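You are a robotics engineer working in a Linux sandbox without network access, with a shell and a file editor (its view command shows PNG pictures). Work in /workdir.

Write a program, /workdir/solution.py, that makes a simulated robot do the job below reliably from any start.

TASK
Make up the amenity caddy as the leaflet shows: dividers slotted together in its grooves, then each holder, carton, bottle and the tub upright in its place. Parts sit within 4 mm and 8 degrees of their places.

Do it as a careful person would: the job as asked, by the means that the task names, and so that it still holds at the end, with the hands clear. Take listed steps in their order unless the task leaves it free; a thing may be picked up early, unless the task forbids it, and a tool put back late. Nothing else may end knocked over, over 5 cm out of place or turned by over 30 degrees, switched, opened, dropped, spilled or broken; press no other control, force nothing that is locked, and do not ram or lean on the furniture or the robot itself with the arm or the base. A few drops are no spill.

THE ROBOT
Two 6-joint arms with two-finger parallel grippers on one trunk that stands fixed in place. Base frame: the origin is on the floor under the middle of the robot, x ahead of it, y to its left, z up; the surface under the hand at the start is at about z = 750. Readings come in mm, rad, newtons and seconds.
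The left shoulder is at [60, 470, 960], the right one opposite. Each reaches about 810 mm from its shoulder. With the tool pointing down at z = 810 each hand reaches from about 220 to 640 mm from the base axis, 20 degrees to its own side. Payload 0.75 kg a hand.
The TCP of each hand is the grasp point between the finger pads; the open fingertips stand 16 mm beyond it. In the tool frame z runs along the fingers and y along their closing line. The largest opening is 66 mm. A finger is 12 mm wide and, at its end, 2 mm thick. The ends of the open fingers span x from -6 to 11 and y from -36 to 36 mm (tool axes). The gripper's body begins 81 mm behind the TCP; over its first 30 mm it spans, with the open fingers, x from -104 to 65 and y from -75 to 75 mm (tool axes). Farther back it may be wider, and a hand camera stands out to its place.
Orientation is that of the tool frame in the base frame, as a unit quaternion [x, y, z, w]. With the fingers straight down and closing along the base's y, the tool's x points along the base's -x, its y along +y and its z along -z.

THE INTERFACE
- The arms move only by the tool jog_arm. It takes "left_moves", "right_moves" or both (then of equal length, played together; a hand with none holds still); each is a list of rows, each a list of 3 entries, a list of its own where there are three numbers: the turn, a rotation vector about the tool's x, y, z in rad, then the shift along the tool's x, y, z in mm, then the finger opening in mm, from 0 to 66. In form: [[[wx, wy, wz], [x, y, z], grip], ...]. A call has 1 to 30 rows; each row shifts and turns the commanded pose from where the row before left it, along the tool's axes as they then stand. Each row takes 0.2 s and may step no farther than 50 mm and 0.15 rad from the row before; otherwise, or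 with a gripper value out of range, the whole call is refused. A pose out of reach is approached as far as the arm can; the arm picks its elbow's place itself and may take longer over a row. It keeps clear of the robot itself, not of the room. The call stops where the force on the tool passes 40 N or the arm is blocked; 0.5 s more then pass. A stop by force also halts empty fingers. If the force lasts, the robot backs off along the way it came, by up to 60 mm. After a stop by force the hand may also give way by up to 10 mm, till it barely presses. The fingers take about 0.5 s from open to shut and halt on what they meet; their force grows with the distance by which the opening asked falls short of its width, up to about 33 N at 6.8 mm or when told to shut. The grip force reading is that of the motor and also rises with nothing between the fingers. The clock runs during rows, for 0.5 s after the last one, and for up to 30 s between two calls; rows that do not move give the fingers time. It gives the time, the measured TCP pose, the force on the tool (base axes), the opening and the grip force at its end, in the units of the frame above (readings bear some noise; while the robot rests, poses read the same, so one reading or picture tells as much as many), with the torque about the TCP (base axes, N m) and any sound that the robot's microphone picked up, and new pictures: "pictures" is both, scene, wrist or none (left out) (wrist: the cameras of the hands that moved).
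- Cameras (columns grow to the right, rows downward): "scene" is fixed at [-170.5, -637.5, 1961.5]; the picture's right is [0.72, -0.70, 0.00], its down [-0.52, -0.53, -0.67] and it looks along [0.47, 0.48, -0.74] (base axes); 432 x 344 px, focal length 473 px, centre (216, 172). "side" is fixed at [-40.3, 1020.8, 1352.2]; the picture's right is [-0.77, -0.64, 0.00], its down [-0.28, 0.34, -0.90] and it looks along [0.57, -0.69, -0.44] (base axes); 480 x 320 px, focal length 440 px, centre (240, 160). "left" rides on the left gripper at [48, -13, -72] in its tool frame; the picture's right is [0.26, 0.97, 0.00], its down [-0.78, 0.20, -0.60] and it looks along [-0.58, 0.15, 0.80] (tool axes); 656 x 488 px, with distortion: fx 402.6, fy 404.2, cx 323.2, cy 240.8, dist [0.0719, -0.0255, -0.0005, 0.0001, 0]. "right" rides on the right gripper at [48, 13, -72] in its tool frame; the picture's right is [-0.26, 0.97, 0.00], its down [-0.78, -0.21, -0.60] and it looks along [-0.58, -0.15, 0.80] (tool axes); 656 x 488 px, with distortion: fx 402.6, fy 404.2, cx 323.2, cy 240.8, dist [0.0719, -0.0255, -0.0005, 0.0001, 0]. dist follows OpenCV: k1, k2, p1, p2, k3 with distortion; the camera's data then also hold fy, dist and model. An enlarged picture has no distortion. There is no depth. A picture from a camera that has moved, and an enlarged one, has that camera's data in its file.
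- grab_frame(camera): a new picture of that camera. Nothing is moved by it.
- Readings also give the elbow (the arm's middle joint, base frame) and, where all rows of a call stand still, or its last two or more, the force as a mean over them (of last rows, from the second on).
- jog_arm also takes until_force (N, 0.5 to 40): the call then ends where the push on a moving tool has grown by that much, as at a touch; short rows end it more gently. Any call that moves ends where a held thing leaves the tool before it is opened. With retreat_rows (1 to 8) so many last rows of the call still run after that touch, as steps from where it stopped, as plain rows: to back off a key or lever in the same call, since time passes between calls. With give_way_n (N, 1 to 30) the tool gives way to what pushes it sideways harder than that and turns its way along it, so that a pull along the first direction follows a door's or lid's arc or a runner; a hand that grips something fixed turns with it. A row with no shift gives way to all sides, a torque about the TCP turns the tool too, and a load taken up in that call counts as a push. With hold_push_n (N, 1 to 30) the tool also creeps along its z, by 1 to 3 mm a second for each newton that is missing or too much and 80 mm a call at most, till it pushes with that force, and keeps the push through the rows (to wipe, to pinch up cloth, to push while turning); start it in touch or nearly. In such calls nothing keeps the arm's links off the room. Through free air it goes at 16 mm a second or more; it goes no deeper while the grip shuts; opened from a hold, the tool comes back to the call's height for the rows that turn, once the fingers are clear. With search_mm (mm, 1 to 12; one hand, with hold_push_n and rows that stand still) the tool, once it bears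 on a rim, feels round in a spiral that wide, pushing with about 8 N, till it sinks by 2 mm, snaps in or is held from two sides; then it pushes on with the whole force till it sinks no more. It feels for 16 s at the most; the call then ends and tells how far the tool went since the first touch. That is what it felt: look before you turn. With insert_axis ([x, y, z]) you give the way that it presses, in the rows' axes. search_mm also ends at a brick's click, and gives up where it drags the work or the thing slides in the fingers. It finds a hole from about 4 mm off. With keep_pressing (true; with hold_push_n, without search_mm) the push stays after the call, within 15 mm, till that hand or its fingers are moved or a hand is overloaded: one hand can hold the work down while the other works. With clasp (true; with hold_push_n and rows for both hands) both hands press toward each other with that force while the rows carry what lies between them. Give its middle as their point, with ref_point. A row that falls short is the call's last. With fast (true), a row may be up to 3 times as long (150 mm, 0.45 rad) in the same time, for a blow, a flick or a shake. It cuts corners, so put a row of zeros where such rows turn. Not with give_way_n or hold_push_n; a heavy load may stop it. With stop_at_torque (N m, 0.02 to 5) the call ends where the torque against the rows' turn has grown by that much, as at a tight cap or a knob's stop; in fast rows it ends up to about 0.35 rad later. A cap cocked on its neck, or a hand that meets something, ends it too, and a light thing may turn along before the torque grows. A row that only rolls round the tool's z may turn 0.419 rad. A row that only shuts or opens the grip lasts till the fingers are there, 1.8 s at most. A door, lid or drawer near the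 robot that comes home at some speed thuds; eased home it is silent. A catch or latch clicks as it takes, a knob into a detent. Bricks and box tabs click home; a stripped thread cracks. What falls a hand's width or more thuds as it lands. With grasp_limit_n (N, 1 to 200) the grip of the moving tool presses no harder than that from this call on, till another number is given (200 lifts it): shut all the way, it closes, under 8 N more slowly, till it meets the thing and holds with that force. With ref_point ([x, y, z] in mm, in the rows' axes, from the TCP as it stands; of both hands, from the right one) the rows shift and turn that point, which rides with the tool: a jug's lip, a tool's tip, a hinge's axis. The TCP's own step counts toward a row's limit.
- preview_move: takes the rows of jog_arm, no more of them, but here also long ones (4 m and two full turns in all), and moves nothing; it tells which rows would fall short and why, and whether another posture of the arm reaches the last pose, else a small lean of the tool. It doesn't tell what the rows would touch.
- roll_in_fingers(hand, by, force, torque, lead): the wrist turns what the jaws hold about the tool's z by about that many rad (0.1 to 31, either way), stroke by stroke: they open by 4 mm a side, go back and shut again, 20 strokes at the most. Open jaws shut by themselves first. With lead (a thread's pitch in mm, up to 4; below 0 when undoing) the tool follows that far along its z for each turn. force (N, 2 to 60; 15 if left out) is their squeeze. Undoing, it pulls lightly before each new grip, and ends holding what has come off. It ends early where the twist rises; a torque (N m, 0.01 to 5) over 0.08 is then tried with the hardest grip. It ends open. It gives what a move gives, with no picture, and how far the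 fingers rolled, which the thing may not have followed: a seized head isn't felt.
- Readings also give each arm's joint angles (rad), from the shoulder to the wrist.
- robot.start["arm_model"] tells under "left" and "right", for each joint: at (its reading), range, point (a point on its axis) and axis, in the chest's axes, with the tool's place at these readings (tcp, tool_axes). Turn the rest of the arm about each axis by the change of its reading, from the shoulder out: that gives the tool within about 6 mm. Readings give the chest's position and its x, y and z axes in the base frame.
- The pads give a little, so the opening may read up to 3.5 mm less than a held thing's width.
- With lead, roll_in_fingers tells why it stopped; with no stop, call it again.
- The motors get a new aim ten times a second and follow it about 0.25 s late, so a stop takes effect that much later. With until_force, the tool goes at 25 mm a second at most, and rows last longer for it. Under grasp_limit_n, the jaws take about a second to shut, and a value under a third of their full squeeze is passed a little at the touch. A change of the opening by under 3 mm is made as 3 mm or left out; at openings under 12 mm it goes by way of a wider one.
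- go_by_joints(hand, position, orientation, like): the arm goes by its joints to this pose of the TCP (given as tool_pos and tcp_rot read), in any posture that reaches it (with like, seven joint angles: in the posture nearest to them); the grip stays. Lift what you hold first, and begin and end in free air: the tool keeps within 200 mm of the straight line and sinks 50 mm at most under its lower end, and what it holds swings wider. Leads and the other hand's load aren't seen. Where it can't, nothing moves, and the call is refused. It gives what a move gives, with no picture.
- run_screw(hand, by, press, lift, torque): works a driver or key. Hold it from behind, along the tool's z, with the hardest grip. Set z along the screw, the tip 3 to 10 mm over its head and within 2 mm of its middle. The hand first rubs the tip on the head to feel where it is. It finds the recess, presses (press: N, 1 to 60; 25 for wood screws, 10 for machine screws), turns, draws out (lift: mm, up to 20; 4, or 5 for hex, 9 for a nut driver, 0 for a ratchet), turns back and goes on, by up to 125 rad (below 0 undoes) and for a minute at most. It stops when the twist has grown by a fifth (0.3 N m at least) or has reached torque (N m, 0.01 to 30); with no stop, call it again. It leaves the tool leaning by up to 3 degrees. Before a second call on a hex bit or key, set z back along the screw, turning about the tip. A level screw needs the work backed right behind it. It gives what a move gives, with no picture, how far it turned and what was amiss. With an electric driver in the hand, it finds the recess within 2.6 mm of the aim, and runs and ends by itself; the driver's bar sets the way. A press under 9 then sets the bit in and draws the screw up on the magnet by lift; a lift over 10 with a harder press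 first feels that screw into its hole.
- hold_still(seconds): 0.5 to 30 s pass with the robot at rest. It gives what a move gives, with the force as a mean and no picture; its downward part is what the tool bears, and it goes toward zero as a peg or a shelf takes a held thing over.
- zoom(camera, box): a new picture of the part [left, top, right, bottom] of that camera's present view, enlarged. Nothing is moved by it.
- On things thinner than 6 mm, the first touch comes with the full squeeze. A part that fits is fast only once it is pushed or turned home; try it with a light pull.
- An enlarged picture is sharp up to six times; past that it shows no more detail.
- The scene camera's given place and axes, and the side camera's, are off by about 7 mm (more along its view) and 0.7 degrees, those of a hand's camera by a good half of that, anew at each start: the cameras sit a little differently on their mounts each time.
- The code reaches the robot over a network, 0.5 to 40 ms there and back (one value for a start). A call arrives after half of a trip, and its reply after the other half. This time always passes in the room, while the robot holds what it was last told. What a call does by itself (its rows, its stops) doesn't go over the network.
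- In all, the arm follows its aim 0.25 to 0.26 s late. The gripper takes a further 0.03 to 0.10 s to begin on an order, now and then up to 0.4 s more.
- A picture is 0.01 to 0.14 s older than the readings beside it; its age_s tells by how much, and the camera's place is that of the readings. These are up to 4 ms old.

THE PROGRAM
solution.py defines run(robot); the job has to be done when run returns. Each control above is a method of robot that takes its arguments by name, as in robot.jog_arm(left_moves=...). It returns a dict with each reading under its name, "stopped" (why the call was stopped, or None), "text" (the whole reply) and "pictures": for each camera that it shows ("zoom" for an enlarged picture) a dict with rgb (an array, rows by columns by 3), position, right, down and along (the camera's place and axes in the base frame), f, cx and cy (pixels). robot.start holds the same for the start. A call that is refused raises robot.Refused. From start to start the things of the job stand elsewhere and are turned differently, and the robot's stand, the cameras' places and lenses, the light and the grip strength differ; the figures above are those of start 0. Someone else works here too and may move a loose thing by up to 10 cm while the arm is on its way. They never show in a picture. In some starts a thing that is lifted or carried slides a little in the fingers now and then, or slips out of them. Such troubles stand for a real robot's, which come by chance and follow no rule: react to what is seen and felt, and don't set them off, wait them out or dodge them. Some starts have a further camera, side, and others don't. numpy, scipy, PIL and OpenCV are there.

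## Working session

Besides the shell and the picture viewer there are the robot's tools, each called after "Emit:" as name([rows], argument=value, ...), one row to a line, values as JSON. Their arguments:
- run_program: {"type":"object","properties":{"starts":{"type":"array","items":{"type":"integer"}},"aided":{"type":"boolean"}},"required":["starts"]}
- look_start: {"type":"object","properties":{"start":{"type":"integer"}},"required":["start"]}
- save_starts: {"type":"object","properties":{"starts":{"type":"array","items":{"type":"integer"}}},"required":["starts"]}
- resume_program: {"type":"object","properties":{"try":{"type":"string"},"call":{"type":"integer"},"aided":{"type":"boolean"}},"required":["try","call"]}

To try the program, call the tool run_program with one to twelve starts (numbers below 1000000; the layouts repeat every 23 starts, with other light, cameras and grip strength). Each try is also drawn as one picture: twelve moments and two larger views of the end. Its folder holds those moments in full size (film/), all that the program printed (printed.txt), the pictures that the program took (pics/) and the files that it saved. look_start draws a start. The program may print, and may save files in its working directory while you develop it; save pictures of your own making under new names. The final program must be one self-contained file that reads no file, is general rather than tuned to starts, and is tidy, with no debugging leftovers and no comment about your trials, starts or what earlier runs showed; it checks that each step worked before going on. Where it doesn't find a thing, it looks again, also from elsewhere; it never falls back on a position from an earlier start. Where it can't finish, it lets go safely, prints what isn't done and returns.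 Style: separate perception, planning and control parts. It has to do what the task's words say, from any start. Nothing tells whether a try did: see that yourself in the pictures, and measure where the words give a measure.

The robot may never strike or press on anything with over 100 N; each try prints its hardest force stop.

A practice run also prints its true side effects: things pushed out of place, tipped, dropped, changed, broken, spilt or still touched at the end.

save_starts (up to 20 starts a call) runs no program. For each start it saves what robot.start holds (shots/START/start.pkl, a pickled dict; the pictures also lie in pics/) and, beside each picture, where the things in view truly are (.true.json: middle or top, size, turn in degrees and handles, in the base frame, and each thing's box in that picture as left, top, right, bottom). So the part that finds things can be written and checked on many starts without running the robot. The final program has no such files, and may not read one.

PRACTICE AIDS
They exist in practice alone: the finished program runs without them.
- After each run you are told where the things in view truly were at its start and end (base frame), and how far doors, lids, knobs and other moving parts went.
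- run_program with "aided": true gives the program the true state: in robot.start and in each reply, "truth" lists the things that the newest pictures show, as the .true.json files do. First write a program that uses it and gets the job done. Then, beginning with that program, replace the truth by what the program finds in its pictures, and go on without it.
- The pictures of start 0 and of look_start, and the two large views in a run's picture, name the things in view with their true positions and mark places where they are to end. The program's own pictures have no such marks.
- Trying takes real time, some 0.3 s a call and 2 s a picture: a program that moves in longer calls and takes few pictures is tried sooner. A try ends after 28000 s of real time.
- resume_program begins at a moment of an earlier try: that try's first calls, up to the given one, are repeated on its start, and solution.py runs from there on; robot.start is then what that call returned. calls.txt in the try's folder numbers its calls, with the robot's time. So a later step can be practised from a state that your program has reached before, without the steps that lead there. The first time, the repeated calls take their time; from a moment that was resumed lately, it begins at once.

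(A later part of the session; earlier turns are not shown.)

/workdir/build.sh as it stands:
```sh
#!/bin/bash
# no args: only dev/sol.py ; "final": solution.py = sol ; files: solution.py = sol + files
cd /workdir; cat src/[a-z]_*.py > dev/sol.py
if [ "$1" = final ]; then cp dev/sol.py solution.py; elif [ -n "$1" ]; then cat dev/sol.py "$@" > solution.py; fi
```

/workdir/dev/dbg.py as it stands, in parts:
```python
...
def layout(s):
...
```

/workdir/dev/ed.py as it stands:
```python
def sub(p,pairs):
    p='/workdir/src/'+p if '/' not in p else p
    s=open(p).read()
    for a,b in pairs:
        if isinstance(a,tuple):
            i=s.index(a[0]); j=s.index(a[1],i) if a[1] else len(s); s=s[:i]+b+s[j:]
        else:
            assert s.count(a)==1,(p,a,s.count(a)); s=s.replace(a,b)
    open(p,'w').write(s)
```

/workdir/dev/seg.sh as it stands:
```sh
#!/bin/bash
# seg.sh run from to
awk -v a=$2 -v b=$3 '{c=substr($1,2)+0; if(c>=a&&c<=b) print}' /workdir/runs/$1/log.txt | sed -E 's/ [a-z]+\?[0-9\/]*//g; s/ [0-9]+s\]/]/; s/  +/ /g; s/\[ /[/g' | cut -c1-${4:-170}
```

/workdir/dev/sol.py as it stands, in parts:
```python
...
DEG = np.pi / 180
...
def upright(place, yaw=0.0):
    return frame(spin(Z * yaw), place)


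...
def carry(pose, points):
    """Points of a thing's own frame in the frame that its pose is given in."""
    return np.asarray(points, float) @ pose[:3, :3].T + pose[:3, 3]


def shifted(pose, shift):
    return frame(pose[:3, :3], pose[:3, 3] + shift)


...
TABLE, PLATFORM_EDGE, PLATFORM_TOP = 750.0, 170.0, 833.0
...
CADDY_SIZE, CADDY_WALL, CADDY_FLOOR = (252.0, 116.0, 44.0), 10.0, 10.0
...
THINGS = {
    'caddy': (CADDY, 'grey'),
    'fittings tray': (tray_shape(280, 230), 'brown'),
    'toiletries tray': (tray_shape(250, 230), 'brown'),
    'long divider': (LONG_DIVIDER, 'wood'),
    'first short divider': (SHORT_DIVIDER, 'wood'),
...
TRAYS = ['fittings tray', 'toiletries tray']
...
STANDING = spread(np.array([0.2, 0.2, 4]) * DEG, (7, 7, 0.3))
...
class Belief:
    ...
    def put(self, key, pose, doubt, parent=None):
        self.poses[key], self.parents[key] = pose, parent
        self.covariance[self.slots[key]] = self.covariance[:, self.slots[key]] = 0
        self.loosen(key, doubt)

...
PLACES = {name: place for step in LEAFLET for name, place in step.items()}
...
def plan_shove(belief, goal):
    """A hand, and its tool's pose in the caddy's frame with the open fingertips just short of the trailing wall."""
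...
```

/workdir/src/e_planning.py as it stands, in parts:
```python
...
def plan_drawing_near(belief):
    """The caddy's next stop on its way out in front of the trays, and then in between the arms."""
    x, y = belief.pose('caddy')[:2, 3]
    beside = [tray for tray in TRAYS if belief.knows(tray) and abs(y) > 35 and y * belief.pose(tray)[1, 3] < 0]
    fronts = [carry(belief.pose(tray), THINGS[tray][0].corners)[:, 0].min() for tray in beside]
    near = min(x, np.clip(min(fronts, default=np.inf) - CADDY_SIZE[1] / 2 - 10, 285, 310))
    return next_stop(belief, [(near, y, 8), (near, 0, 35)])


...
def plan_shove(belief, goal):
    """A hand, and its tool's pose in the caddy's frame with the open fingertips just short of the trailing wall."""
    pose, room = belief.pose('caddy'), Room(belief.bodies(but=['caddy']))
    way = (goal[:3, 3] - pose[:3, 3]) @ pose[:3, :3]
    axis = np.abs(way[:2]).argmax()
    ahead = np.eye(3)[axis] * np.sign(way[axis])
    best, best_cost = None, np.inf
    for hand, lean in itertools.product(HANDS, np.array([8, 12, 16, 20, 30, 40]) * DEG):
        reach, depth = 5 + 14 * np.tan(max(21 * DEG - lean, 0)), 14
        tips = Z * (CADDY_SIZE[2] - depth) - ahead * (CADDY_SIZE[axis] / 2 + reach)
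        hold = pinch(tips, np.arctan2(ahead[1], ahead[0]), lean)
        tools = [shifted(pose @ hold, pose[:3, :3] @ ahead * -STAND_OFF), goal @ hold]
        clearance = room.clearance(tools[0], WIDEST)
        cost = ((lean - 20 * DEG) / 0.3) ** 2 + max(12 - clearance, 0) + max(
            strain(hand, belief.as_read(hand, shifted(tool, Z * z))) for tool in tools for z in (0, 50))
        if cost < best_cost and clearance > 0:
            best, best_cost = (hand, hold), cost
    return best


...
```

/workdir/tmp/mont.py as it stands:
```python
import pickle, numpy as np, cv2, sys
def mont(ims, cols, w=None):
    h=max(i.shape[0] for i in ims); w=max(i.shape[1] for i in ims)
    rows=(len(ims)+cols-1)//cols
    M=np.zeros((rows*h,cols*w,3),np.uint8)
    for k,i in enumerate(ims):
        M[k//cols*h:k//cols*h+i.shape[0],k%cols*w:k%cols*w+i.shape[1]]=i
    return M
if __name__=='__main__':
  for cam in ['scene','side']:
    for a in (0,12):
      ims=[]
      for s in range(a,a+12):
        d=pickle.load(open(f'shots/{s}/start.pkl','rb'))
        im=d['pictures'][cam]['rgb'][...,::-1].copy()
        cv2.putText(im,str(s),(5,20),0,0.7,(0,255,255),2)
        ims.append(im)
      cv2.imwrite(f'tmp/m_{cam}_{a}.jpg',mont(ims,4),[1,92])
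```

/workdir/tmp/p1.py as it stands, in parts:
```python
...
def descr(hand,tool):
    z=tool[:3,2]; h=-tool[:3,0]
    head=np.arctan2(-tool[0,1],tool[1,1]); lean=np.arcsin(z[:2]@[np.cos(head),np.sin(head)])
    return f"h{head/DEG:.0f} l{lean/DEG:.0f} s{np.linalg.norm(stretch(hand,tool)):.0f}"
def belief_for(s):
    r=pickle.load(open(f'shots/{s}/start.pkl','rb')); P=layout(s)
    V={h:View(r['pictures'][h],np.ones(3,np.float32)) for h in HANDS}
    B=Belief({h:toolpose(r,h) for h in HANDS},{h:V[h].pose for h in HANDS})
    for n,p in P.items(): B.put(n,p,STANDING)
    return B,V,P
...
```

```bash
cd /workdir && cat src/c_vision.py; cat tmp/p1.py | head -40; cat dev/log.py
```

```text
# ======================================================================================
# Perception, part 1: what one picture tells
# ======================================================================================

# A colour is (log R/G, log B/G, log lightness) in a picture balanced on the table.
# paint: the mean colour and its spread, first on faces that look up, then on the sides
PAINTS = {
    'table': [(0.135, -0.30, -0.10), (0.025, 0.04, 0.28), (0.135, -0.30, -0.10), (0.025, 0.04, 0.28)],
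    'wood': [(0.155, -0.38, 0.18), (0.025, 0.04, 0.16), (0.20, -0.46, -0.67), (0.035, 0.055, 0.32)],
    'bore': [(0.24, -0.54, -1.00), (0.04, 0.08, 0.25), (0.24, -0.54, -1.00), (0.04, 0.08, 0.25)],
    'grey': [(-0.04, -0.02, 0.06), (0.025, 0.03, 0.17), (-0.02, -0.09, -0.63), (0.07, 0.10, 0.26)],
    'floor': [(-0.03, -0.02, -0.15), (0.025, 0.04, 0.40), (-0.02, -0.09, -0.63), (0.07, 0.10, 0.26)],
    'groove': [(-0.08, -0.02, -1.10), (0.07, 0.07, 0.45), (-0.08, -0.02, -1.40), (0.07, 0.07, 0.45)],
    'label': [(0.22, -0.80, -0.50), (0.05, 0.14, 0.25), (0.22, -0.80, -0.50), (0.05, 0.14, 0.25)],
    'brown': [(0.17, -0.13, -0.85), (0.04, 0.055, 0.27), (0.22, -0.24, -1.20), (0.045, 0.07, 0.30)],
    'black': [(0.02, -0.05, -1.40), (0.10, 0.12, 0.35), (0.05, -0.10, -1.70), (0.10, 0.15, 0.35)],
    'white': [(0.02, -0.07, 0.43), (0.025, 0.03, 0.13), (0.03, -0.06, -0.14), (0.045, 0.05, 0.29)],
    'yellow': [(0.15, -0.85, 0.24), (0.025, 0.08, 0.14), (0.19, -1.05, -0.42), (0.035, 0.11, 0.33)],
    'orange': [(0.57, -0.80, -0.12), (0.04, 0.09, 0.15), (0.60, -1.05, -0.80), (0.06, 0.22, 0.33)],
    'pink': [(0.42, 0.11, 0.20), (0.03, 0.04, 0.14), (0.47, 0.13, -0.48), (0.06, 0.06, 0.32)],
    'purple': [(0.27, 0.47, 0.03), (0.03, 0.05, 0.15), (0.31, 0.39, -0.90), (0.08, 0.13, 0.35)],
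    'blue': [(-0.37, 0.40, -0.12), (0.045, 0.045, 0.14), (-0.35, 0.37, -0.63), (0.09, 0.08, 0.26)],
    'teal': [(-0.63, -0.01, -0.37), (0.09, 0.035, 0.16), (-0.86, 0.02, -1.10), (0.19, 0.055, 0.31)],
    'gloss': [(-0.55, -0.03, -0.65), (0.20, 0.05, 0.30), (-0.75, 0.00, -1.00), (0.22, 0.06, 0.31)],
    'sheen': [(-0.25, -0.14, -0.80), (0.15, 0.08, 0.33), (-0.25, -0.14, -0.80), (0.15, 0.08, 0.33)],
    'green': [(-0.68, -0.43, -0.44), (0.05, 0.045, 0.14), (-0.80, -0.46, -1.05), (0.11, 0.08, 0.29)],
}
# Each paint has two rows in these tables: its top and its side.
TONE_OF = {paint: 2 * index for index, paint in enumerate(PAINTS)}
TONE_MEANS, TONE_SPREADS = np.array(list(PAINTS.values()), np.float32).reshape(-1, 2, 3).transpose(1, 0, 2)

EDGE_ERROR, SWELL, INDEPENDENT_EDGES = 0.5, 0.3, 25
SHADOW, HAND_SHADOW = 0.35, 0.95

Edges = namedtuple('Edges', 'pixels normals means spreads shadows weights slopes swells')
Sighting = namedtuple('Sighting', 'twist information quality count')


def colour_of(rgb):
    rgb = np.maximum(rgb, 0) + np.float32(4)
    logs = np.log(rgb)
    return np.stack([logs[..., 0] - logs[..., 1], logs[..., 2] - logs[..., 1], np.log(rgb.sum(-1) / 390)], -1)


def likeness(colours, mean, spreads, shadow=0.0):
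    """Near 1 for colours within the spreads of the mean, or darker by a shadow, falling toward 0 farther off."""
    offsets = colours - mean
    offsets[..., 2] -= np.clip(offsets[..., 2], -shadow, 0)
    return 1 / (1 + (((offsets / spreads) ** 2).sum(-1) / 14) ** 2)


def white_balance(rgb):
    """Gains that give the table, which fills much of the picture, its standard colour."""
    pixels = cv2.GaussianBlur(rgb, (0, 0), 2)[::4, ::4].reshape(-1, 3).astype(float)
    a, b, light = colour_of(pixels).T
    wooden = (a > 0) & (a < 0.3) & (b < -0.17) & (b > -0.48) & (light > -1)
    table = np.median(pixels[wooden], axis=0) if wooden.mean() > 0.03 else np.array([150.0, 131.0, 95.0])
    return (np.array([150.0, 131.0, 95.0]) / table).astype(np.float32)


class View:
    """A picture and its camera. pose starts as the robot reads it and is then corrected."""

    def __init__(self, picture, gains):
        self.rgb = cv2.GaussianBlur(picture['rgb'].astype(np.float32), (0, 0), 0.7) * gains
        self.size = np.array(self.rgb.shape[1::-1])
        axes = np.column_stack([picture['right'], picture['down'], picture['along']])
        self.pose = frame(Rotation.from_matrix(axes).as_matrix(), picture['position'])
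        self.focal = np.array([picture['f'], picture.get('fy', picture['f'])], float)
        self.centre = np.array([picture['cx'], picture['cy']]) - 0.5
        self.dist = np.array(picture.get('dist', np.zeros(5)), float)

    @property
    def eye(self):
        return self.pose[:3, 3]

    def distorted(self, flat):
        k1, k2, p1, p2, k3 = self.dist
        x, y = flat[..., 0], flat[..., 1]
        r = np.minimum(x * x + y * y, 1.5)
        gain = 1 + r * (k1 + r * (k2 + r * k3))
        return np.stack([x * gain + 2 * p1 * x * y + p2 * (r + 2 * x * x),
                         y * gain + p1 * (r + 2 * y * y) + 2 * p2 * x * y], -1)

    def project(self, points):
        local = (points - self.eye) @ self.pose[:3, :3]
        flat = local[..., :2] / np.maximum(local[..., 2:], 1e-3)
        return self.distorted(np.clip(flat, -20, 20)) * self.focal + self.centre

    def rays(self, pixels):
        seen = flat = (pixels - self.centre) / self.focal
        for _ in range(4):
            flat = flat + seen - self.distorted(flat)
        return unit(np.c_[flat, np.ones(len(flat))] @ self.pose[:3, :3].T)

    def shows(self, pixels, margin=3):
        return ((pixels >= margin) & (pixels < self.size - 1 - margin)).all(-1)

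    def colours(self, pixels):
        """Colours at a table (rows by columns by 2) of pixel places."""
        pixels = pixels.astype(np.float32)
        return cv2.remap(self.rgb, pixels[..., 0], pixels[..., 1], cv2.INTER_CUBIC, borderMode=cv2.BORDER_REPLICATE)


def cast(eye, rays, bodies):
    """For each ray: how far it gets, the index of the body that it meets (or -1) and the tone there."""
    depth, met = np.full(len(rays), np.inf), np.full(len(rays), -1)
    tones = np.full(len(rays), TONE_OF['table'])
    for index, body in enumerate(bodies):
        rotation = body.pose[:3, :3]
        origin, local = (eye - body.pose[:3, 3]) @ rotation, rays @ rotation
        toward = body.shape.centre - origin
        nearest = np.maximum(local @ toward, 0)
        near = np.flatnonzero(toward @ toward - nearest ** 2 < (body.shape.radius + body.grown) ** 2)
        for solid in body.shape.solids if len(near) else ():
            reach, face = solid.hit(origin, local[near], body.grown)
            first = (reach < depth[near]) & (reach > 0)
            depth[near[first]], met[near[first]] = reach[first], index
            normals = solid.normals[face[first]]
            grazing = (solid.paint == 'gloss') & ((normals * local[near[first]]).sum(1) > -0.28)
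            tones[near[first]] = (np.where(grazing, TONE_OF['sheen'], TONE_OF[solid.paint or body.paint])
                                  + (normals @ rotation[2] < 0.7))
    return depth, met, tones


def edge_points(shape, eye, step):
    """Points and tangents along a shape's edges as seen from eye, all in the shape's frame."""
    lines = list(shape.lines)
    for radius, bottom, top in shape.flanks:
        off = np.arccos(min(radius / max(np.hypot(*eye[:2]), 1e-6), 1))
        for angle in np.arctan2(eye[1], eye[0]) + np.array([-off, off]) if off else ():
            side = radius * np.array([np.cos(angle), np.sin(angle), 0])
            lines.append((side + Z * bottom, side + Z * top))
    points, tangents = [], []
    for start, end in lines:
        length = np.linalg.norm(end - start)
        count = max(int(length / step), 1)
        points.append(start + np.outer((np.arange(count) + 0.5) / count, end - start))
        tangents.append(np.tile((end - start) / length, (count, 1)))
    for radius, z, x in shape.rings:
        ring = circle(radius, z, x, max(int(2 * np.pi * radius / step), 16))
        points.append(ring)
        tangents.append(np.cross(Z, ring - (x, 0, z)) / radius)
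    return np.concatenate(points), np.concatenate(tangents)


def trace(view, body, others, pivot):
    """The edges that a body should show, with the colours to expect on its own side and beyond.

    slopes tell by how many pixels each moves along its normal under a twist about the pivot.
    """
    eye = carry(inverse(body.pose), view.eye)
    pixel = max(np.linalg.norm(eye - body.shape.centre), 80) / view.focal[0]
    points, tangents = edge_points(body.shape, eye, min(7 * pixel, 5))
    points, tangents = carry(body.pose, points), tangents @ body.pose[:3, :3].T
    pixels = view.project(points)
    length = np.linalg.norm(view.project(points + 0.01 * tangents) - pixels, axis=1) / 0.01 * pixel
    spaced = np.diff(np.floor(np.cumsum(np.minimum(1.4 * length, 1))), prepend=0) > 0
    inside = view.shows(pixels, 6) & spaced & (length > 0.2)
    points, tangents, pixels = points[inside], tangents[inside], pixels[inside]
    gradient = np.stack([view.project(points + 0.01 * axis) - pixels for axis in np.eye(3)], -1) / 0.01
    along = np.einsum('nij,nj->ni', gradient, tangents)
    normals = unit(along[:, ::-1] * (1, -1))
    bodies = [body] + others
    rays = np.concatenate([unit(points - view.eye)] + [view.rays(pixels + s * 2 * normals) for s in (-1, 1)])
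    depth, met, tones = (a.reshape(3, -1) for a in cast(view.eye, rays, bodies))
    distance = np.linalg.norm(points - view.eye, axis=1)
    veiled = np.array([b.grown > 0 for b in bodies] + [False])[met[1:]] & (depth[1:] < distance + 25)
    keep = (depth[0] > distance - 0.3) & (met[1:] == 0).any(0) & ~veiled.any(0)
    means, spreads = TONE_MEANS[tones[1:]], TONE_SPREADS[tones[1:]]
    means[..., 2] -= 0.22 * ((depth[1:] > distance + 10) & (met[1:] >= 0) & (tones[1:] % 2 == 0))
    flip = (met[2] == 0) & ((met[1] != 0) | (means[1, :, 2] > means[0, :, 2]))
    normals[flip] *= -1
    means[:, flip], spreads[:, flip] = means[::-1, flip], spreads[::-1, flip]
    difference = means[0] - means[1]
    weights = np.clip(np.linalg.norm(difference / np.hypot(*spreads), axis=1) / 2, 0.2, 1)
    spreads = np.sqrt(spreads ** 2 + (0.15 * difference) ** 2 + (0.01 * np.exp(-means[..., 2:])) ** 2)
    pull = np.einsum('ni,nij->nj', normals, gradient)
    slopes = np.c_[np.cross(points - pivot, pull), pull]
    swells = np.hypot(SWELL, body.shape.give * np.linalg.norm(pull, axis=1))
    shadows = np.interp(distance, (150, 260), (HAND_SHADOW, SHADOW))
    columns = pixels, normals, means.transpose(1, 0, 2), spreads.transpose(1, 0, 2), shadows, weights, slopes, swells
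    return Edges(*(column[keep] for column in columns))


def edge_weight(edges):
    """What one edge point counts for. Neighbours share their errors, so a long outline tells no more than a few."""
    return min(1, INDEPENDENT_EDGES / (edges.weights.sum() + 1e-6)) / EDGE_ERROR ** 2


def edge_evidence(view, edges, reach):
    """Across each edge, pixel by pixel within reach: how much it looks like that edge (0 to 1), and where exactly."""
    offsets = np.arange(-reach - 3, reach + 4)
    places = edges.pixels[:, None] + offsets[:, None] * edges.normals[:, None]
    along = (edges.normals[:, ::-1] * (1, -1))[:, None]
    rgb = np.mean([view.colours(places + s * along) for s in (-2, 0, 2)], axis=0)
    size = np.linalg.norm(gaussian_filter1d(rgb, 0.8, axis=1, order=1), axis=2)
    before, here, after = size[:, 2:-4], size[:, 3:-3], size[:, 4:-2]
    rows, columns = np.nonzero((here >= before) & (here > after) & view.shows(places[:, 3:-3]))
    inner = colour_of((rgb[rows, columns] + rgb[rows, columns + 1]) / 2)
    outer = colour_of((rgb[rows, columns + 5] + rgb[rows, columns + 6]) / 2)
    means, spreads, shadows = edges.means[rows], edges.spreads[rows], edges.shadows[rows]
    expected = means[:, 0] - means[:, 1]
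    way = expected / (spreads ** 2).sum(1)
    share = ((inner - outer) * way).sum(1) / ((expected * way).sum(1) + 1e-6)
    agreement = np.where(edges.weights[rows] > 0.25, np.clip(share / 0.45, 0.05, 1), 0.5)
    contrast = here[rows, columns] / (np.linalg.norm(rgb[rows, columns + 3], axis=1) + 40)
    strength = np.zeros(here.shape)
    strength[rows, columns] = (agreement * contrast ** 2 / (contrast ** 2 + 0.02 ** 2)
                               * (0.05 + 0.95 * likeness(inner, means[:, 0], spreads[:, 0], shadows))
                               * (0.40 + 0.60 * likeness(outer, means[:, 1], spreads[:, 1], shadows)))
    bend = np.minimum(before - 2 * here + after, -1e-6)
    return strength, offsets[3:-3] + np.clip(0.5 * (before - after) / bend, -0.5, 0.5)


def best_guesses(edges, strength, places, covariance, slack, wanted, count=200):
    """Distinct twists that explain many edges, from guesses built by matching one edge after another."""
    rng = np.random.default_rng(0)
    slopes, reach = edges.slopes, strength.shape[1] // 2
    twists, doubts = np.zeros((count, 6)), np.tile(covariance, (count, 1, 1))
    guesses, promise = np.arange(count), strength.max(1) ** 2 + 1e-6
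    for _ in range(9):
        offered = rng.choice(len(slopes), (count, 8), p=promise / promise.sum())
        variances = ((slopes[offered] @ doubts) * slopes[offered]).sum(2)
        picked = offered[guesses, variances.argmax(1)]
        slope, variance = slopes[picked], variances.max(1) + slack ** 2
        misses = places[picked] - (slope * twists).sum(1)[:, None]
        odds = strength[picked] ** 2 * np.exp(-0.5 * misses ** 2 / variance[:, None])
        choice = (np.log(odds + 1e-30) + rng.gumbel(size=odds.shape)).argmax(1)
        lean = np.einsum('gij,gj->gi', doubts, slope) * (odds[guesses, choice] > 0.002)[:, None]
        twists += lean * (misses[guesses, choice] / variance)[:, None]
        doubts -= lean[:, :, None] * lean[:, None, :] / variance[:, None, None]
    twists[0] = 0
    tolerant = gaussian_filter1d(maximum_filter1d(strength, 2 * int(slack) + 1, axis=1), slack / 2, axis=1)
    moves = twists @ slopes.T
    scores = tolerant[np.arange(len(slopes)), np.clip(np.rint(moves).astype(int) + reach, 0, 2 * reach)].sum(1)
    scores -= 0.5 * (np.linalg.solve(covariance, twists.T).T * twists).sum(1)
    chosen = []
    while len(chosen) < wanted and np.isfinite(scores.max()):
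        chosen.append(twists[scores.argmax()])
        scores[np.abs(moves - moves[scores.argmax()]).max(1) < 2.5 * slack] = -np.inf
    return chosen


def polish(edges, strength, places, twist, mean, covariance, slack):
    """Robust least squares on the nearest good edges. Gives the twist, its information and each edge's match.

    A seventh unknown takes up how blur or a dent makes the whole outline swell or shrink.
    """
    slopes, rows = np.c_[edges.slopes, edges.swells], np.arange(len(strength))
    prior, state = block_diag(np.linalg.inv(covariance), 1), np.r_[twist, 0]
    for width in np.geomspace(2 * slack, 1.2, 7):
        misses = places - (slopes @ state)[:, None]
        matches = strength * np.exp(-0.5 * (misses / width) ** 2)
        best = matches.argmax(1)
        match = matches[rows, best]
        weights = match / (1 + (misses[rows, best] / (0.6 * width)) ** 2) * edge_weight(edges)
        information = (slopes.T * weights) @ slopes
        state = np.linalg.solve(information + prior, slopes.T @ (weights * places[rows, best]) + prior[:, :6] @ mean)
    shared = np.outer(information[6, :6], information[6, :6]) / (information[6, 6] + prior[6, 6])
    return state[:6], information[:6, :6] - shared, match


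def fits(view, body, others, covariance, start, doubt, wanted):
    """One round of fitting about a start: for each of some twists, its sighting and the doubt that is left."""
    body = body._replace(pose=nudged(body.pose, start))
    edges = trace(view, body, others, body.pose[:3, 3])
    if edges.weights.sum() < 8:
        return []
    sigma = np.sqrt(((edges.slopes @ doubt) * edges.slopes).sum(1).max())
    slack = float(np.clip(sigma / 6, 1, 3.5))
    strength, places = edge_evidence(view, edges, int(np.clip(3 * sigma + 3, 6, 90)))
    results = []
    for step in best_guesses(edges, strength, places, doubt, slack, wanted) if sigma > 1.5 else [np.zeros(6)]:
        step, information, match = polish(edges, strength, places, step, -start, covariance, slack)
        quality = edges.weights @ np.minimum(match / 0.5, 1) / edges.weights.sum()
        moved = np.abs(edges.slopes @ step).max()
        left = np.linalg.inv(np.linalg.inv(covariance) + information / INDEPENDENT_EDGES / (1 + moved / 4) ** 2)
        twist = np.r_[turn_of(spin(step[:3]) @ spin(start[:3])), step[3:] + start[3:]]
        results.append((Sighting(twist, information, quality, edges.weights.sum()), left if moved > 1.5 else None))
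    return results


def locate(view, body, others, covariance):
    """The twist, within the covariance, that fits a body's edges to the picture. None if little of it can show."""
    covariance = covariance + spread(1e-4, 0.02)
    best, best_score = None, -np.inf
    for sighting, doubt in fits(view, body, others, covariance, np.zeros(6), covariance, 3):
        expected = 0.75 * sighting.count
        for _ in range(4):
            again = [] if doubt is None else fits(view, body, others, covariance, sighting.twist, doubt, 1)
            if again:
                sighting, doubt = again[0]
        sighting = sighting._replace(quality=sighting.quality * min(sighting.count / expected, 1))
        score = sighting.quality - 0.3 * sighting.twist @ np.linalg.solve(covariance, sighting.twist) / sighting.count
        if score > best_score:
            best, best_score = sighting, score
        if best_score > 0.85:
            break
    return best


def preference(view, first, second, others):
    """By about how many pixels the picture suits the first body better, where the two would look different."""
    corners = view.project(np.concatenate([carry(body.pose, body.shape.corners) for body in (first, second)]))
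    low, high = np.clip([corners.min(0), corners.max(0)], 2, view.size - 3)
    step = max(np.sqrt(np.prod(high - low) / 15000), 1)
    pixels = np.dstack(np.meshgrid(*(np.arange(a, b + 1, step) for a, b in zip(low, high)))).reshape(-1, 2)
    (_, met, tones), (_, rival_met, rival_tones) = (cast(view.eye, view.rays(pixels), [body] + others)
                                                    for body in (first, second))
    veiled = np.array([False] + [body.grown > 0 for body in others] + [False])
    telling = (tones != rival_tones) & ~veiled[met] & ~veiled[rival_met]
    if not telling.any():
        return 0.0
    colours = colour_of(view.colours(pixels[None, telling])[0])
    suits = [likeness(colours, TONE_MEANS[t[telling]], TONE_SPREADS[t[telling]], SHADOW) for t in (tones, rival_tones)]
    return float((suits[0] - suits[1]).sum() * step ** 2)


def likely_places(view, shape, paint, floor, veils, count=6):
    """Upright poses at which a thing's top face matches the picture, mapped onto the plane of that face."""
    cell, half = 2.0, int(np.hypot(*shape.size[:2]) / 4) + 6
    xs, ys = np.meshgrid(np.arange(150, 760, cell), np.arange(-700, 760, cell))
    points = np.dstack([xs, ys, np.full(xs.shape, floor + shape.size[2])])
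    pixels = view.project(points)
    tone = TONE_OF[paint]
    match = likeness(colour_of(view.colours(pixels)), TONE_MEANS[tone], TONE_SPREADS[tone] * (1, 1, 1.3)) - 0.5
    seen = view.shows(pixels) & ((points - view.eye) @ view.pose[:3, 2] > 0)
    if not seen.any():
        return []
    coarse = np.dstack(np.meshgrid(*(np.arange(4.0, size, 8) for size in view.size)))
    veiled = cast(view.eye, view.rays(coarse.reshape(-1, 2)), veils)[1].reshape(coarse.shape[:2]) >= 0
    spots = np.minimum(pixels[seen].astype(int) // 8, np.array(veiled.shape[::-1]) - 1)
    seen[seen] = ~veiled[spots[:, 1], spots[:, 0]]
    window = tuple(slice(where.min(), where.max() + 1) for where in np.nonzero(seen))
    match, points = np.where(seen, match, 0).astype(np.float32)[window], points[window]
    us, vs = np.meshgrid(*[np.arange(-half, half + 1) * cell] * 2)
    grid = np.dstack([us, vs, np.full(us.shape, shape.corners[:, 2].max() - 0.05)])
    best, best_yaw = np.full(match.shape, -1.0), np.zeros(match.shape)
    step = 2.5 * DEG if shape is CADDY else min(10 * DEG, max(shape.size[1], 8) / shape.size[0] / 2)
    for yaw in np.arange(0, np.pi, step) if shape.period else [0.0]:
        local = grid @ spin(Z * yaw)
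        outside = shape.hull.distance(local)
        top = outside < 0.3
        for bore in (solid for solid in shape.solids if solid.paint == 'bore'):
            top &= bore.distance(local) > 0
        around = ~top & (outside < 8)
        if shape is CADDY:
            top &= outside > -CADDY_WALL
        kernel = (top / top.sum() - around / around.sum()).astype(np.float32)
        score = cv2.filter2D(match, -1, kernel, borderType=cv2.BORDER_CONSTANT)
        best_yaw[score > best], best = yaw, np.maximum(score, best)
    poses = []
    while len(poses) < count and best.max() > 0.15:
        spot = np.unravel_index(best.argmax(), best.shape)
        poses.append(upright((*points[spot][:2], floor), best_yaw[spot]))
        best[np.linalg.norm(points - points[spot], axis=2) < max(12, shape.size[0] / 4)] = -1
    return poses
import sys; sys.path.insert(0,'dev')
from dbg import *
def descr(hand,tool):
    z=tool[:3,2]; h=-tool[:3,0]
    head=np.arctan2(-tool[0,1],tool[1,1]); lean=np.arcsin(z[:2]@[np.cos(head),np.sin(head)])
    return f"h{head/DEG:.0f} l{lean/DEG:.0f} s{np.linalg.norm(stretch(hand,tool)):.0f}"
def belief_for(s):
    r=pickle.load(open(f'shots/{s}/start.pkl','rb')); P=layout(s)
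    V={h:View(r['pictures'][h],np.ones(3,np.float32)) for h in HANDS}
    B=Belief({h:toolpose(r,h) for h in HANDS},{h:V[h].pose for h in HANDS})
    for n,p in P.items(): B.put(n,p,STANDING)
    return B,V,P
if __name__=='__main__':
  for s in map(int,sys.argv[1:]):
    B,V,P=belief_for(s)
    c=P['caddy'].copy(); c[0,3]=min(320,P['fittings tray'][0,3]-115-70); c[1,3]*=abs(c[1,3])<30; B.poses['caddy']=c
    print('==',s)
    for step in LEAFLET:
        for n in step:
            t=time.time(); g=plan_grasp(B,n,4.5); t1=time.time()-t
            if g is None: print(n,'NONE'); B.put(n,PLACES[n][1],STANDING,PLACES[n][0]); continue
            room=Room(B.bodies(but=[n])); cost,st=plan_setting(B,g.hand,n,g.hold,g.width,room,1)
            pick=B.pose(n)@g.hold; goal=B.pose(PLACES[n][0])@st.seat; place=goal@g.hold
            B.readings[g.hand]=shifted(pick,Z*100); B.put(n,inverse(g.hold),STANDING,g.hand); B.openings[g.hand]=g.width
            t=time.time(); w=plan_watch(B,V,g.hand,n,shifted(goal,Z*(40 if PLACES[n][0]=='caddy' else 48)),[]); t2=time.time()-t
            o=other_hand(g.hand)
            if w is not None: B.readings[o]=w
            print(f"{n[:12]:12} {g.hand[0]} w{g.width:.0f} d{g.depth} o{g.opening:.0f} pick {descr(g.hand,pick)} c{room.clearance(pick,g.width):.0f} | set {descr(g.hand,place)} c{room.clearance(shifted(place,Z*st.short),g.width):.0f} sh{st.short} k{cost:.0f} | watch",w is not None and descr(o,w)+f" d{np.linalg.norm((w@B.poses[o,'camera'])[:3,3]-goal[:3,3]-Z*40):.0f}",f"{t1:.1f}s {t2:.1f}s")
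            B.readings[g.hand]=frame(tool_rotation(0),(350,300*(1 if g.hand=='left' else -1),950)); B.openings[g.hand]=66
            B.put(n,PLACES[n][1],STANDING,PLACES[n][0])

# ---------------- dev logging ----------------
import pickle, time, copy, traceback, sys
np.set_printoptions(precision=1, suppress=True, linewidth=200)
LOG=[]; TXT=[]; ST=dict(call=0,t=0,pic=0,last={},F={})
def say(*a): TXT.append(f"[{ST['call']} {ST['t']:.0f}s] "+' '.join(str(x) for x in a))
class Spy:
    def __init__(s,robot): s._r=robot; s.start=robot.start; s.Refused=robot.Refused
    def __getattr__(s,k):
        f=getattr(s._r,k)
        def g(**kw):
            r=f(**kw); ST['call']+=1; ST['t']=r.get('time_s',ST['t']); ST['reply']=r
            if r.get('stopped'): say('STOPPED',r['stopped'])
            if r.get('pictures'): ST['pic']+=1
            x=[l for l in r['text'].split('\n') if l and not l.startswith(('time_s','left_','right_','chest','left joints allow','right joints allow'))]
            if x and k!='grab_frame': say('TEXT',' | '.join(x)[:300])
            LOG.append(('call',ST['call'],k,kw,{a:b for a,b in r.items() if a not in('pictures','text')}))
            return r
        return g
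def wrap(cls,name,before=None,after=None):
    f=getattr(cls,name)
    def g(self,*a,**k):
        if before: before(self,*a,**k)
        r=f(self,*a,**k)
        if after: after(self,r,*a,**k)
        return r
    setattr(cls,name,g)
def short(n): return n if n in HANDS else ''.join(w[:2] for w in n.split()) if ' ' in n else n[:5]
def snap(b):
    c=copy.copy(b); d={k:copy.deepcopy(v) for k,v in c.__dict__.items()}; d['covariance']=d['covariance'].astype('f4'); return d
def _sight(b,r,view,hand,key,*a,**k): ST['sight']=r
wrap(Belief,'sight',after=_sight)
def _obs(b,r,view,hand,key,least=0,wide=1):
    s=ST['sight']
    if wide>1 and not r: return
    ST['last'][key]=f"{short(key)}{'W' if wide>1 else '+' if r else '?' if r is None else '!'}"+(f"{s.quality*100:.0f}/{s.count:.0f}" if s else '')+(f"~{np.linalg.norm(s.twist[3:]):.0f}" if r and np.linalg.norm(s.twist[3:])>2 else '')
wrap(Belief,'observe',after=_obs)
def _lk0(rig,hand,*a): ST['last']={}; ST['pre']=snap(rig.belief)
def _lk(rig,r,hand,*a):
    say('look',hand[0],' '.join(ST['last'].values())); LOG.append(('look',ST['call'],hand,ST['pre'],snap(rig.belief),rig.gains[hand]))
wrap(Rig,'look',_lk0,_lk)
def _se(b,r,view,hand,name):
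    say('search',short(name),r,*((b.pose(name)[:3,3],f"{yaw_of(b.pose(name))/DEG:.0f}",f"f{b.facing.get(name,0):.0f}") if r else ()))
wrap(Belief,'search',after=_se)
def _mv(rig,r,routes,pace=0,free=True):
    for h,t in routes.items():
        m=twist_between(t[-1],rig.belief.pose(h))
        say(' mv',h[0],t[-1][:3,3],'miss',m[3:],m[:3]/DEG,'F',np.array(ST['reply'][h+'_force']),'' if free else 'C')
wrap(Rig,'move',after=_mv)
wrap(Rig,'stir',after=lambda rig,r,h,t,rad: say(' stir',h[0],f'{rad:.1f}','miss',rig.miss(h,t),'F',np.array(ST['reply'][h+'_force'])))
wrap(Rig,'grip',after=lambda rig,r,h,o,*a: say(' grip',h[0],o,'->',r,ST['reply'][h+'_grasp_force']))
def rel(b,name):
    par,seat=PLACES[name]; p=inverse(b.pose(par)@seat)@b.pose(name); per=THINGS[name][0].period
    z=p[:3,2]; d=b.doubt_from(name,par)
    return f"{p[:3,3]} tilt {np.array([-z[1],z[0]])/DEG} yaw {wrapped(yaw_of(p),per)/DEG if per else 0:.2f} sd {np.sqrt(np.diag(d)[3:]).round(2).tolist()}"
wrap(Insertion,'watch',after=lambda j,r,*a,**k: say('  rel',short(j.name),'+'.join(map(short,sorted(r))),rel(j.belief,j.name),f"h {j.heights().min():.1f}..{j.heights().max():.1f}"))
for _c,_skip in ((Job,('__init__','caddy_follows')),(Lookout,('__init__','find_lost','look_over')),(Insertion,('__init__','above','tool','heights','watch','run','workable'))):
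    for _n in [k for k,v in _c.__dict__.items() if callable(v) and k not in _skip]:
        wrap(_c,_n,(lambda n: lambda j,*a,**k: say('##',n,*[x for x in a if isinstance(x,(str,int,list)) or isinstance(x,np.ndarray) and x.ndim==1]))(_n),
             (lambda n: lambda j,r,*a,**k: r is False and say('#FAILED',n))(_n))
_run=run
def run(robot):
    t=time.time()
    try: _run(Spy(robot))
    except BaseException: say(traceback.format_exc()); print(traceback.format_exc()[-1500:])
    print(f"calls {ST['call']} pics {ST['pic']} sim {ST['t']:.0f}s real {time.time()-t:.0f}s cpu {time.process_time():.0f}s")
    open('log.txt','w').write('\n'.join(TXT)+'\n'); pickle.dump(LOG,open('log.pkl','wb'))
```

```bash
cd /workdir && cat > tmp/p5.py <<'E'
import sys; sys.path.insert(0,'dev'); sys.path.insert(0,'tmp')
from p1 import *
B,V,P=belief_for(5)
for n in PLACES: B.put(n,PLACES[n][1],STANDING,PLACES[n][0])
for yaw in (-90,90):
  for y in (0,-57,100):
    out=''
    for x in range(255,300,5):
        B.poses['caddy']=upright((x,y,TABLE),yaw*DEG)
        w=plan_shove(B,shifted(B.poses['caddy'],X*60))
        out+=f" {x}:"+(w[0][0]+descr(w[0],B.poses['caddy']@w[1]).split()[1] if w else '--')
    print(yaw,y,out)
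E
OMP_NUM_THREADS=1 python3 tmp/p5.py; dev/seg.sh 015_start106 330 345 160 | head -20; cat dev/dbg.py | head -60
```

```text
-90 0  255:-- 260:-- 265:-- 270:-- 275:-- 280:-- 285:ll8 290:ll8 295:ll8
-90 -57  255:-- 260:-- 265:-- 270:-- 275:-- 280:-- 285:rl8 290:rl8 295:rl8
-90 100  255:-- 260:-- 265:-- 270:-- 275:-- 280:-- 285:ll8 290:ll8 295:ll8
90 0  255:-- 260:-- 265:-- 270:-- 275:-- 280:-- 285:ll8 290:ll8 295:ll8
90 -57  255:-- 260:-- 265:-- 270:-- 275:-- 280:-- 285:rl8 290:rl8 295:rl8
90 100  255:-- 260:-- 265:-- 270:-- 275:-- 280:-- 285:ll8 290:ll8 295:ll8
[330] mv r [462.9 -254.6 846.8] miss [0.1 -0.5 0.2] [0.5 0.1 -0.2] F [-6.1 -2.5 0.9] 
[331] look r deki+100/79 caddy+95/25 totr+100/71
[332] mv r [462.7 -254.5 844.8] miss [0.3 -0.8 0.3] [0.4 0.1 -0.5] F [-5.9 -3.4 1.7] 
[333] mv r [462.7 -254.5 823.8] miss [0.5 2. -0.4] [0.6 0.1 -0.1] F [2.2 -0.8 4.5] C
[334] mv r [462.7 -254.5 823.8] miss [-0.7 0.7 -1.2] [0.1 0.5 0. ] F [1.4 0.4 -4.9] 
[335] grip r 0 -> 31.0 9.7
[336] STOPPED stopped in row 5 (right hand): the held thing left the tool; the commanded pose is now the measured one
[336] TEXT stopped in row 5 (right hand): the held thing left the tool; the commanded pose is now the measured one
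[337] ## fetch dental kit
[337] ## find ['dental kit'] [464.5 -251. ]
[337] ## inspect [464.5 -251. ] 500 ['dental kit']
[338] mv l [330. 330. 980.] miss [-0. 1.2 3.3] [-0.7 -0.5 0. ] F [-0.9 -1. -1.4] 
[339] mv r [244. -197.4 1126.1] miss [-1.6 -1.9 3. ] [0.6 -0.9 0.3] F [-1.6 -1.8 -1.5] 
[340] look r totr+94/194~11 shamp+91/66 condi+87/65 shge+94/66 lotio+93/66
[340] search deki True [466.4 -251.3 755. ] 90 f0
[340] ## inspect [466.4 -251.3] 450 ['dental kit']
[341] mv r [272.1 -290.1 1085.2] miss [0.2 1.6 3.9] [0.6 -1.2 0.2] F [3.2 4.3 4.9] 
[342] look r totr+93/185~8 seho+86/70~2 tub+79/53 deki+99/81 shamp+95/65~2 condi+78/64 shge+95/66 lotio+95/67
[342] ## take_hold dental kit
[343] mv r [465.9 -267.5 886.7] miss [-0.2 2. 3.1] [0.2 -0.4 0.1] F [-3.7 -1.6 -0.7] 
import sys,glob,pickle,time,json
sys.path.insert(0,'/workdir/dev'); sys.path.insert(0,'/workdir/tmp')
from sol import *
from mont import mont
np.set_printoptions(precision=2, suppress=True, linewidth=170)
NAMES={'amenity caddy':['caddy'],'long divider':['long divider'],'short divider':['first short divider','second short divider'],'bottle holder':['first holder','second holder'],'orange shampoo bottle':['shampoo'],'white conditioner bottle':['conditioner'],'green shower gel bottle':['shower gel'],'pink lotion bottle':['lotion'],'blue dental kit carton':['dental kit'],'yellow shower cap carton':['shower cap'],'purple soap carton':['soap'],'teal cotton pad tub':['tub'],'toiletries tray':['toiletries tray'],'fittings tray':['fittings tray']}
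def true_poses(things):
    P={}
    for t in things:
        for n in NAMES.get(t['name'],[]):
            if n not in P:
                P[n]=upright([*t['centre'][:2],t['foot_top_z'][0]],t['yaw']*DEG); break
    return P
def layout(s):
    from ov import truth
    T={}
    for k in (s%23,s%23+23):
        if k<40:
            for t in truth(k): T[(t['name'],tuple(t['centre']))]=t
    P=true_poses(T.values())
    if 'fittings tray' not in P: P['fittings tray']=P['long divider']@frame(place=(0,18,-5))
    return P
def toolpose(r,h): return frame(Rotation.from_quat(r[h+'_tcp_rot']).as_matrix(),r[h+'_tool_pos'])
def overlay(view,bodies,which=None,im=None,scale=1):
    im=np.clip(view.rgb,0,255).astype('u1')[...,::-1].copy() if im is None else im
    if scale!=1: im=cv2.resize(im,None,fx=scale,fy=scale,interpolation=cv2.INTER_CUBIC)
    for i,b in enumerate(bodies):
        if b.grown>0 or (which is not None and i not in which): continue
        e=trace(view,b,bodies[:i]+bodies[i+1:],np.zeros(3))
        for p,k in zip(e.pixels,np.digitize(-e.weights,[-.9,-.3])): cv2.circle(im,tuple(np.rint(((p+.5)*scale-.5)*16).astype(int)),14,[(0,0,255),(0,255,0),(255,128,0)][k],-1,cv2.LINE_AA,4)
    return im
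```

```bash
cd /workdir && python3 - <<'E'
import sys; sys.path.insert(0,'dev')
from ed import sub
sub('e_planning.py',[("np.array([8, 12, 16, 20, 30, 40]) * DEG):","np.array([-4, 0, 4, 8, 12, 16, 20, 30, 40]) * DEG):"),
("    near = min(x, np.clip(min(fronts, default=np.inf) - CADDY_SIZE[1] / 2 - 10, 285, 310))\n",
 "    near = np.clip(min([x] + [front - CADDY_SIZE[1] / 2 - 10 for front in fronts]), 290, 310)\n")])
E
./build.sh; OMP_NUM_THREADS=1 python3 tmp/p5.py; python3 - <<'E'
import sys; sys.path.insert(0,'/workdir/dev')
from dbg import *
for s in range(23):
    P=layout(s)
    print(s,'caddy',P['caddy'][:2,3],*[f"{t[:3]} front {carry(P[t],THINGS[t][0].corners)[:,0].min():.0f} y {P[t][1,3]:.0f}" for t in TRAYS if t in P])
E
```

```text
-90 0  255:-- 260:-- 265:-- 270:-- 275:ll-4 280:ll4 285:ll8 290:ll8 295:ll8
-90 -57  255:-- 260:-- 265:-- 270:-- 275:rl-4 280:rl4 285:rl8 290:rl8 295:rl8
-90 100  255:-- 260:-- 265:-- 270:-- 275:ll-4 280:ll4 285:ll8 290:ll8 295:ll8
90 0  255:-- 260:-- 265:-- 270:-- 275:ll-4 280:ll0 285:ll4 290:ll4 295:ll4
90 -57  255:-- 260:-- 265:-- 270:-- 275:rl-4 280:rl0 285:rl4 290:rl4 295:rl4
90 100  255:-- 260:-- 265:-- 270:-- 275:ll-4 280:ll0 285:ll4 290:ll4 295:ll4
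0 caddy [527. -12.] fit front 365 y 290 toi front 370 y -296
1 caddy [524.  47.] fit front 365 y 340 toi front 365 y -245
2 caddy [522.  30.] fit front 365 y 343 toi front 369 y -263
3 caddy [526. -13.] fit front 367 y 291 toi front 365 y -295
4 caddy [533. 143.] fit front 366 y 435 toi front 365 y -145
5 caddy [514. -58.] fit front 369 y 239 toi front 366 y -347
6 caddy [530.  28.] fit front 365 y 340 toi front 368 y -254
7 caddy [511.  54.] fit front 365 y 340 toi front 365 y -245
8 caddy [523.  83.] fit front 365 y 386 toi front 365 y -195
9 caddy [496. -64.] fit front 364 y 239 toi front 367 y -340
10 caddy [566.  43.] fit front 415 y 340 toi front 415 y -245
11 caddy [562.  58.] fit front 415 y 340 toi front 417 y -246
12 caddy [577.  83.] fit front 415 y 390 toi front 416 y -202
13 caddy [526. -58.] fit front 375 y 240 toi front 365 y -345
14 caddy [554.  84.] fit front 415 y 390 toi front 415 y -195
15 caddy [569.  98.] fit front 415 y 390 toi front 415 y -195
16 caddy [558. -14.] fit front 414 y 281 toi front 416 y -311
17 caddy [573.  98.] fit front 415 y 390 toi front 422 y -191
18 caddy [531. -69.] fit front 365 y 240 toi front 365 y -345
19 caddy [558. 147.] fit front 415 y 440 toi front 415 y -145
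20 caddy [493.  91.] fit front 369 y 397 toi front 365 y -195
21 caddy [500.  44.] fit front 365 y 340
22 caddy [533.  35.] fit front 365 y 340 toi front 365 y -245
```

```bash
cd /workdir && ./build.sh dev/log.py && cp -r src tmp/src_018
```

```text
(no output)
```

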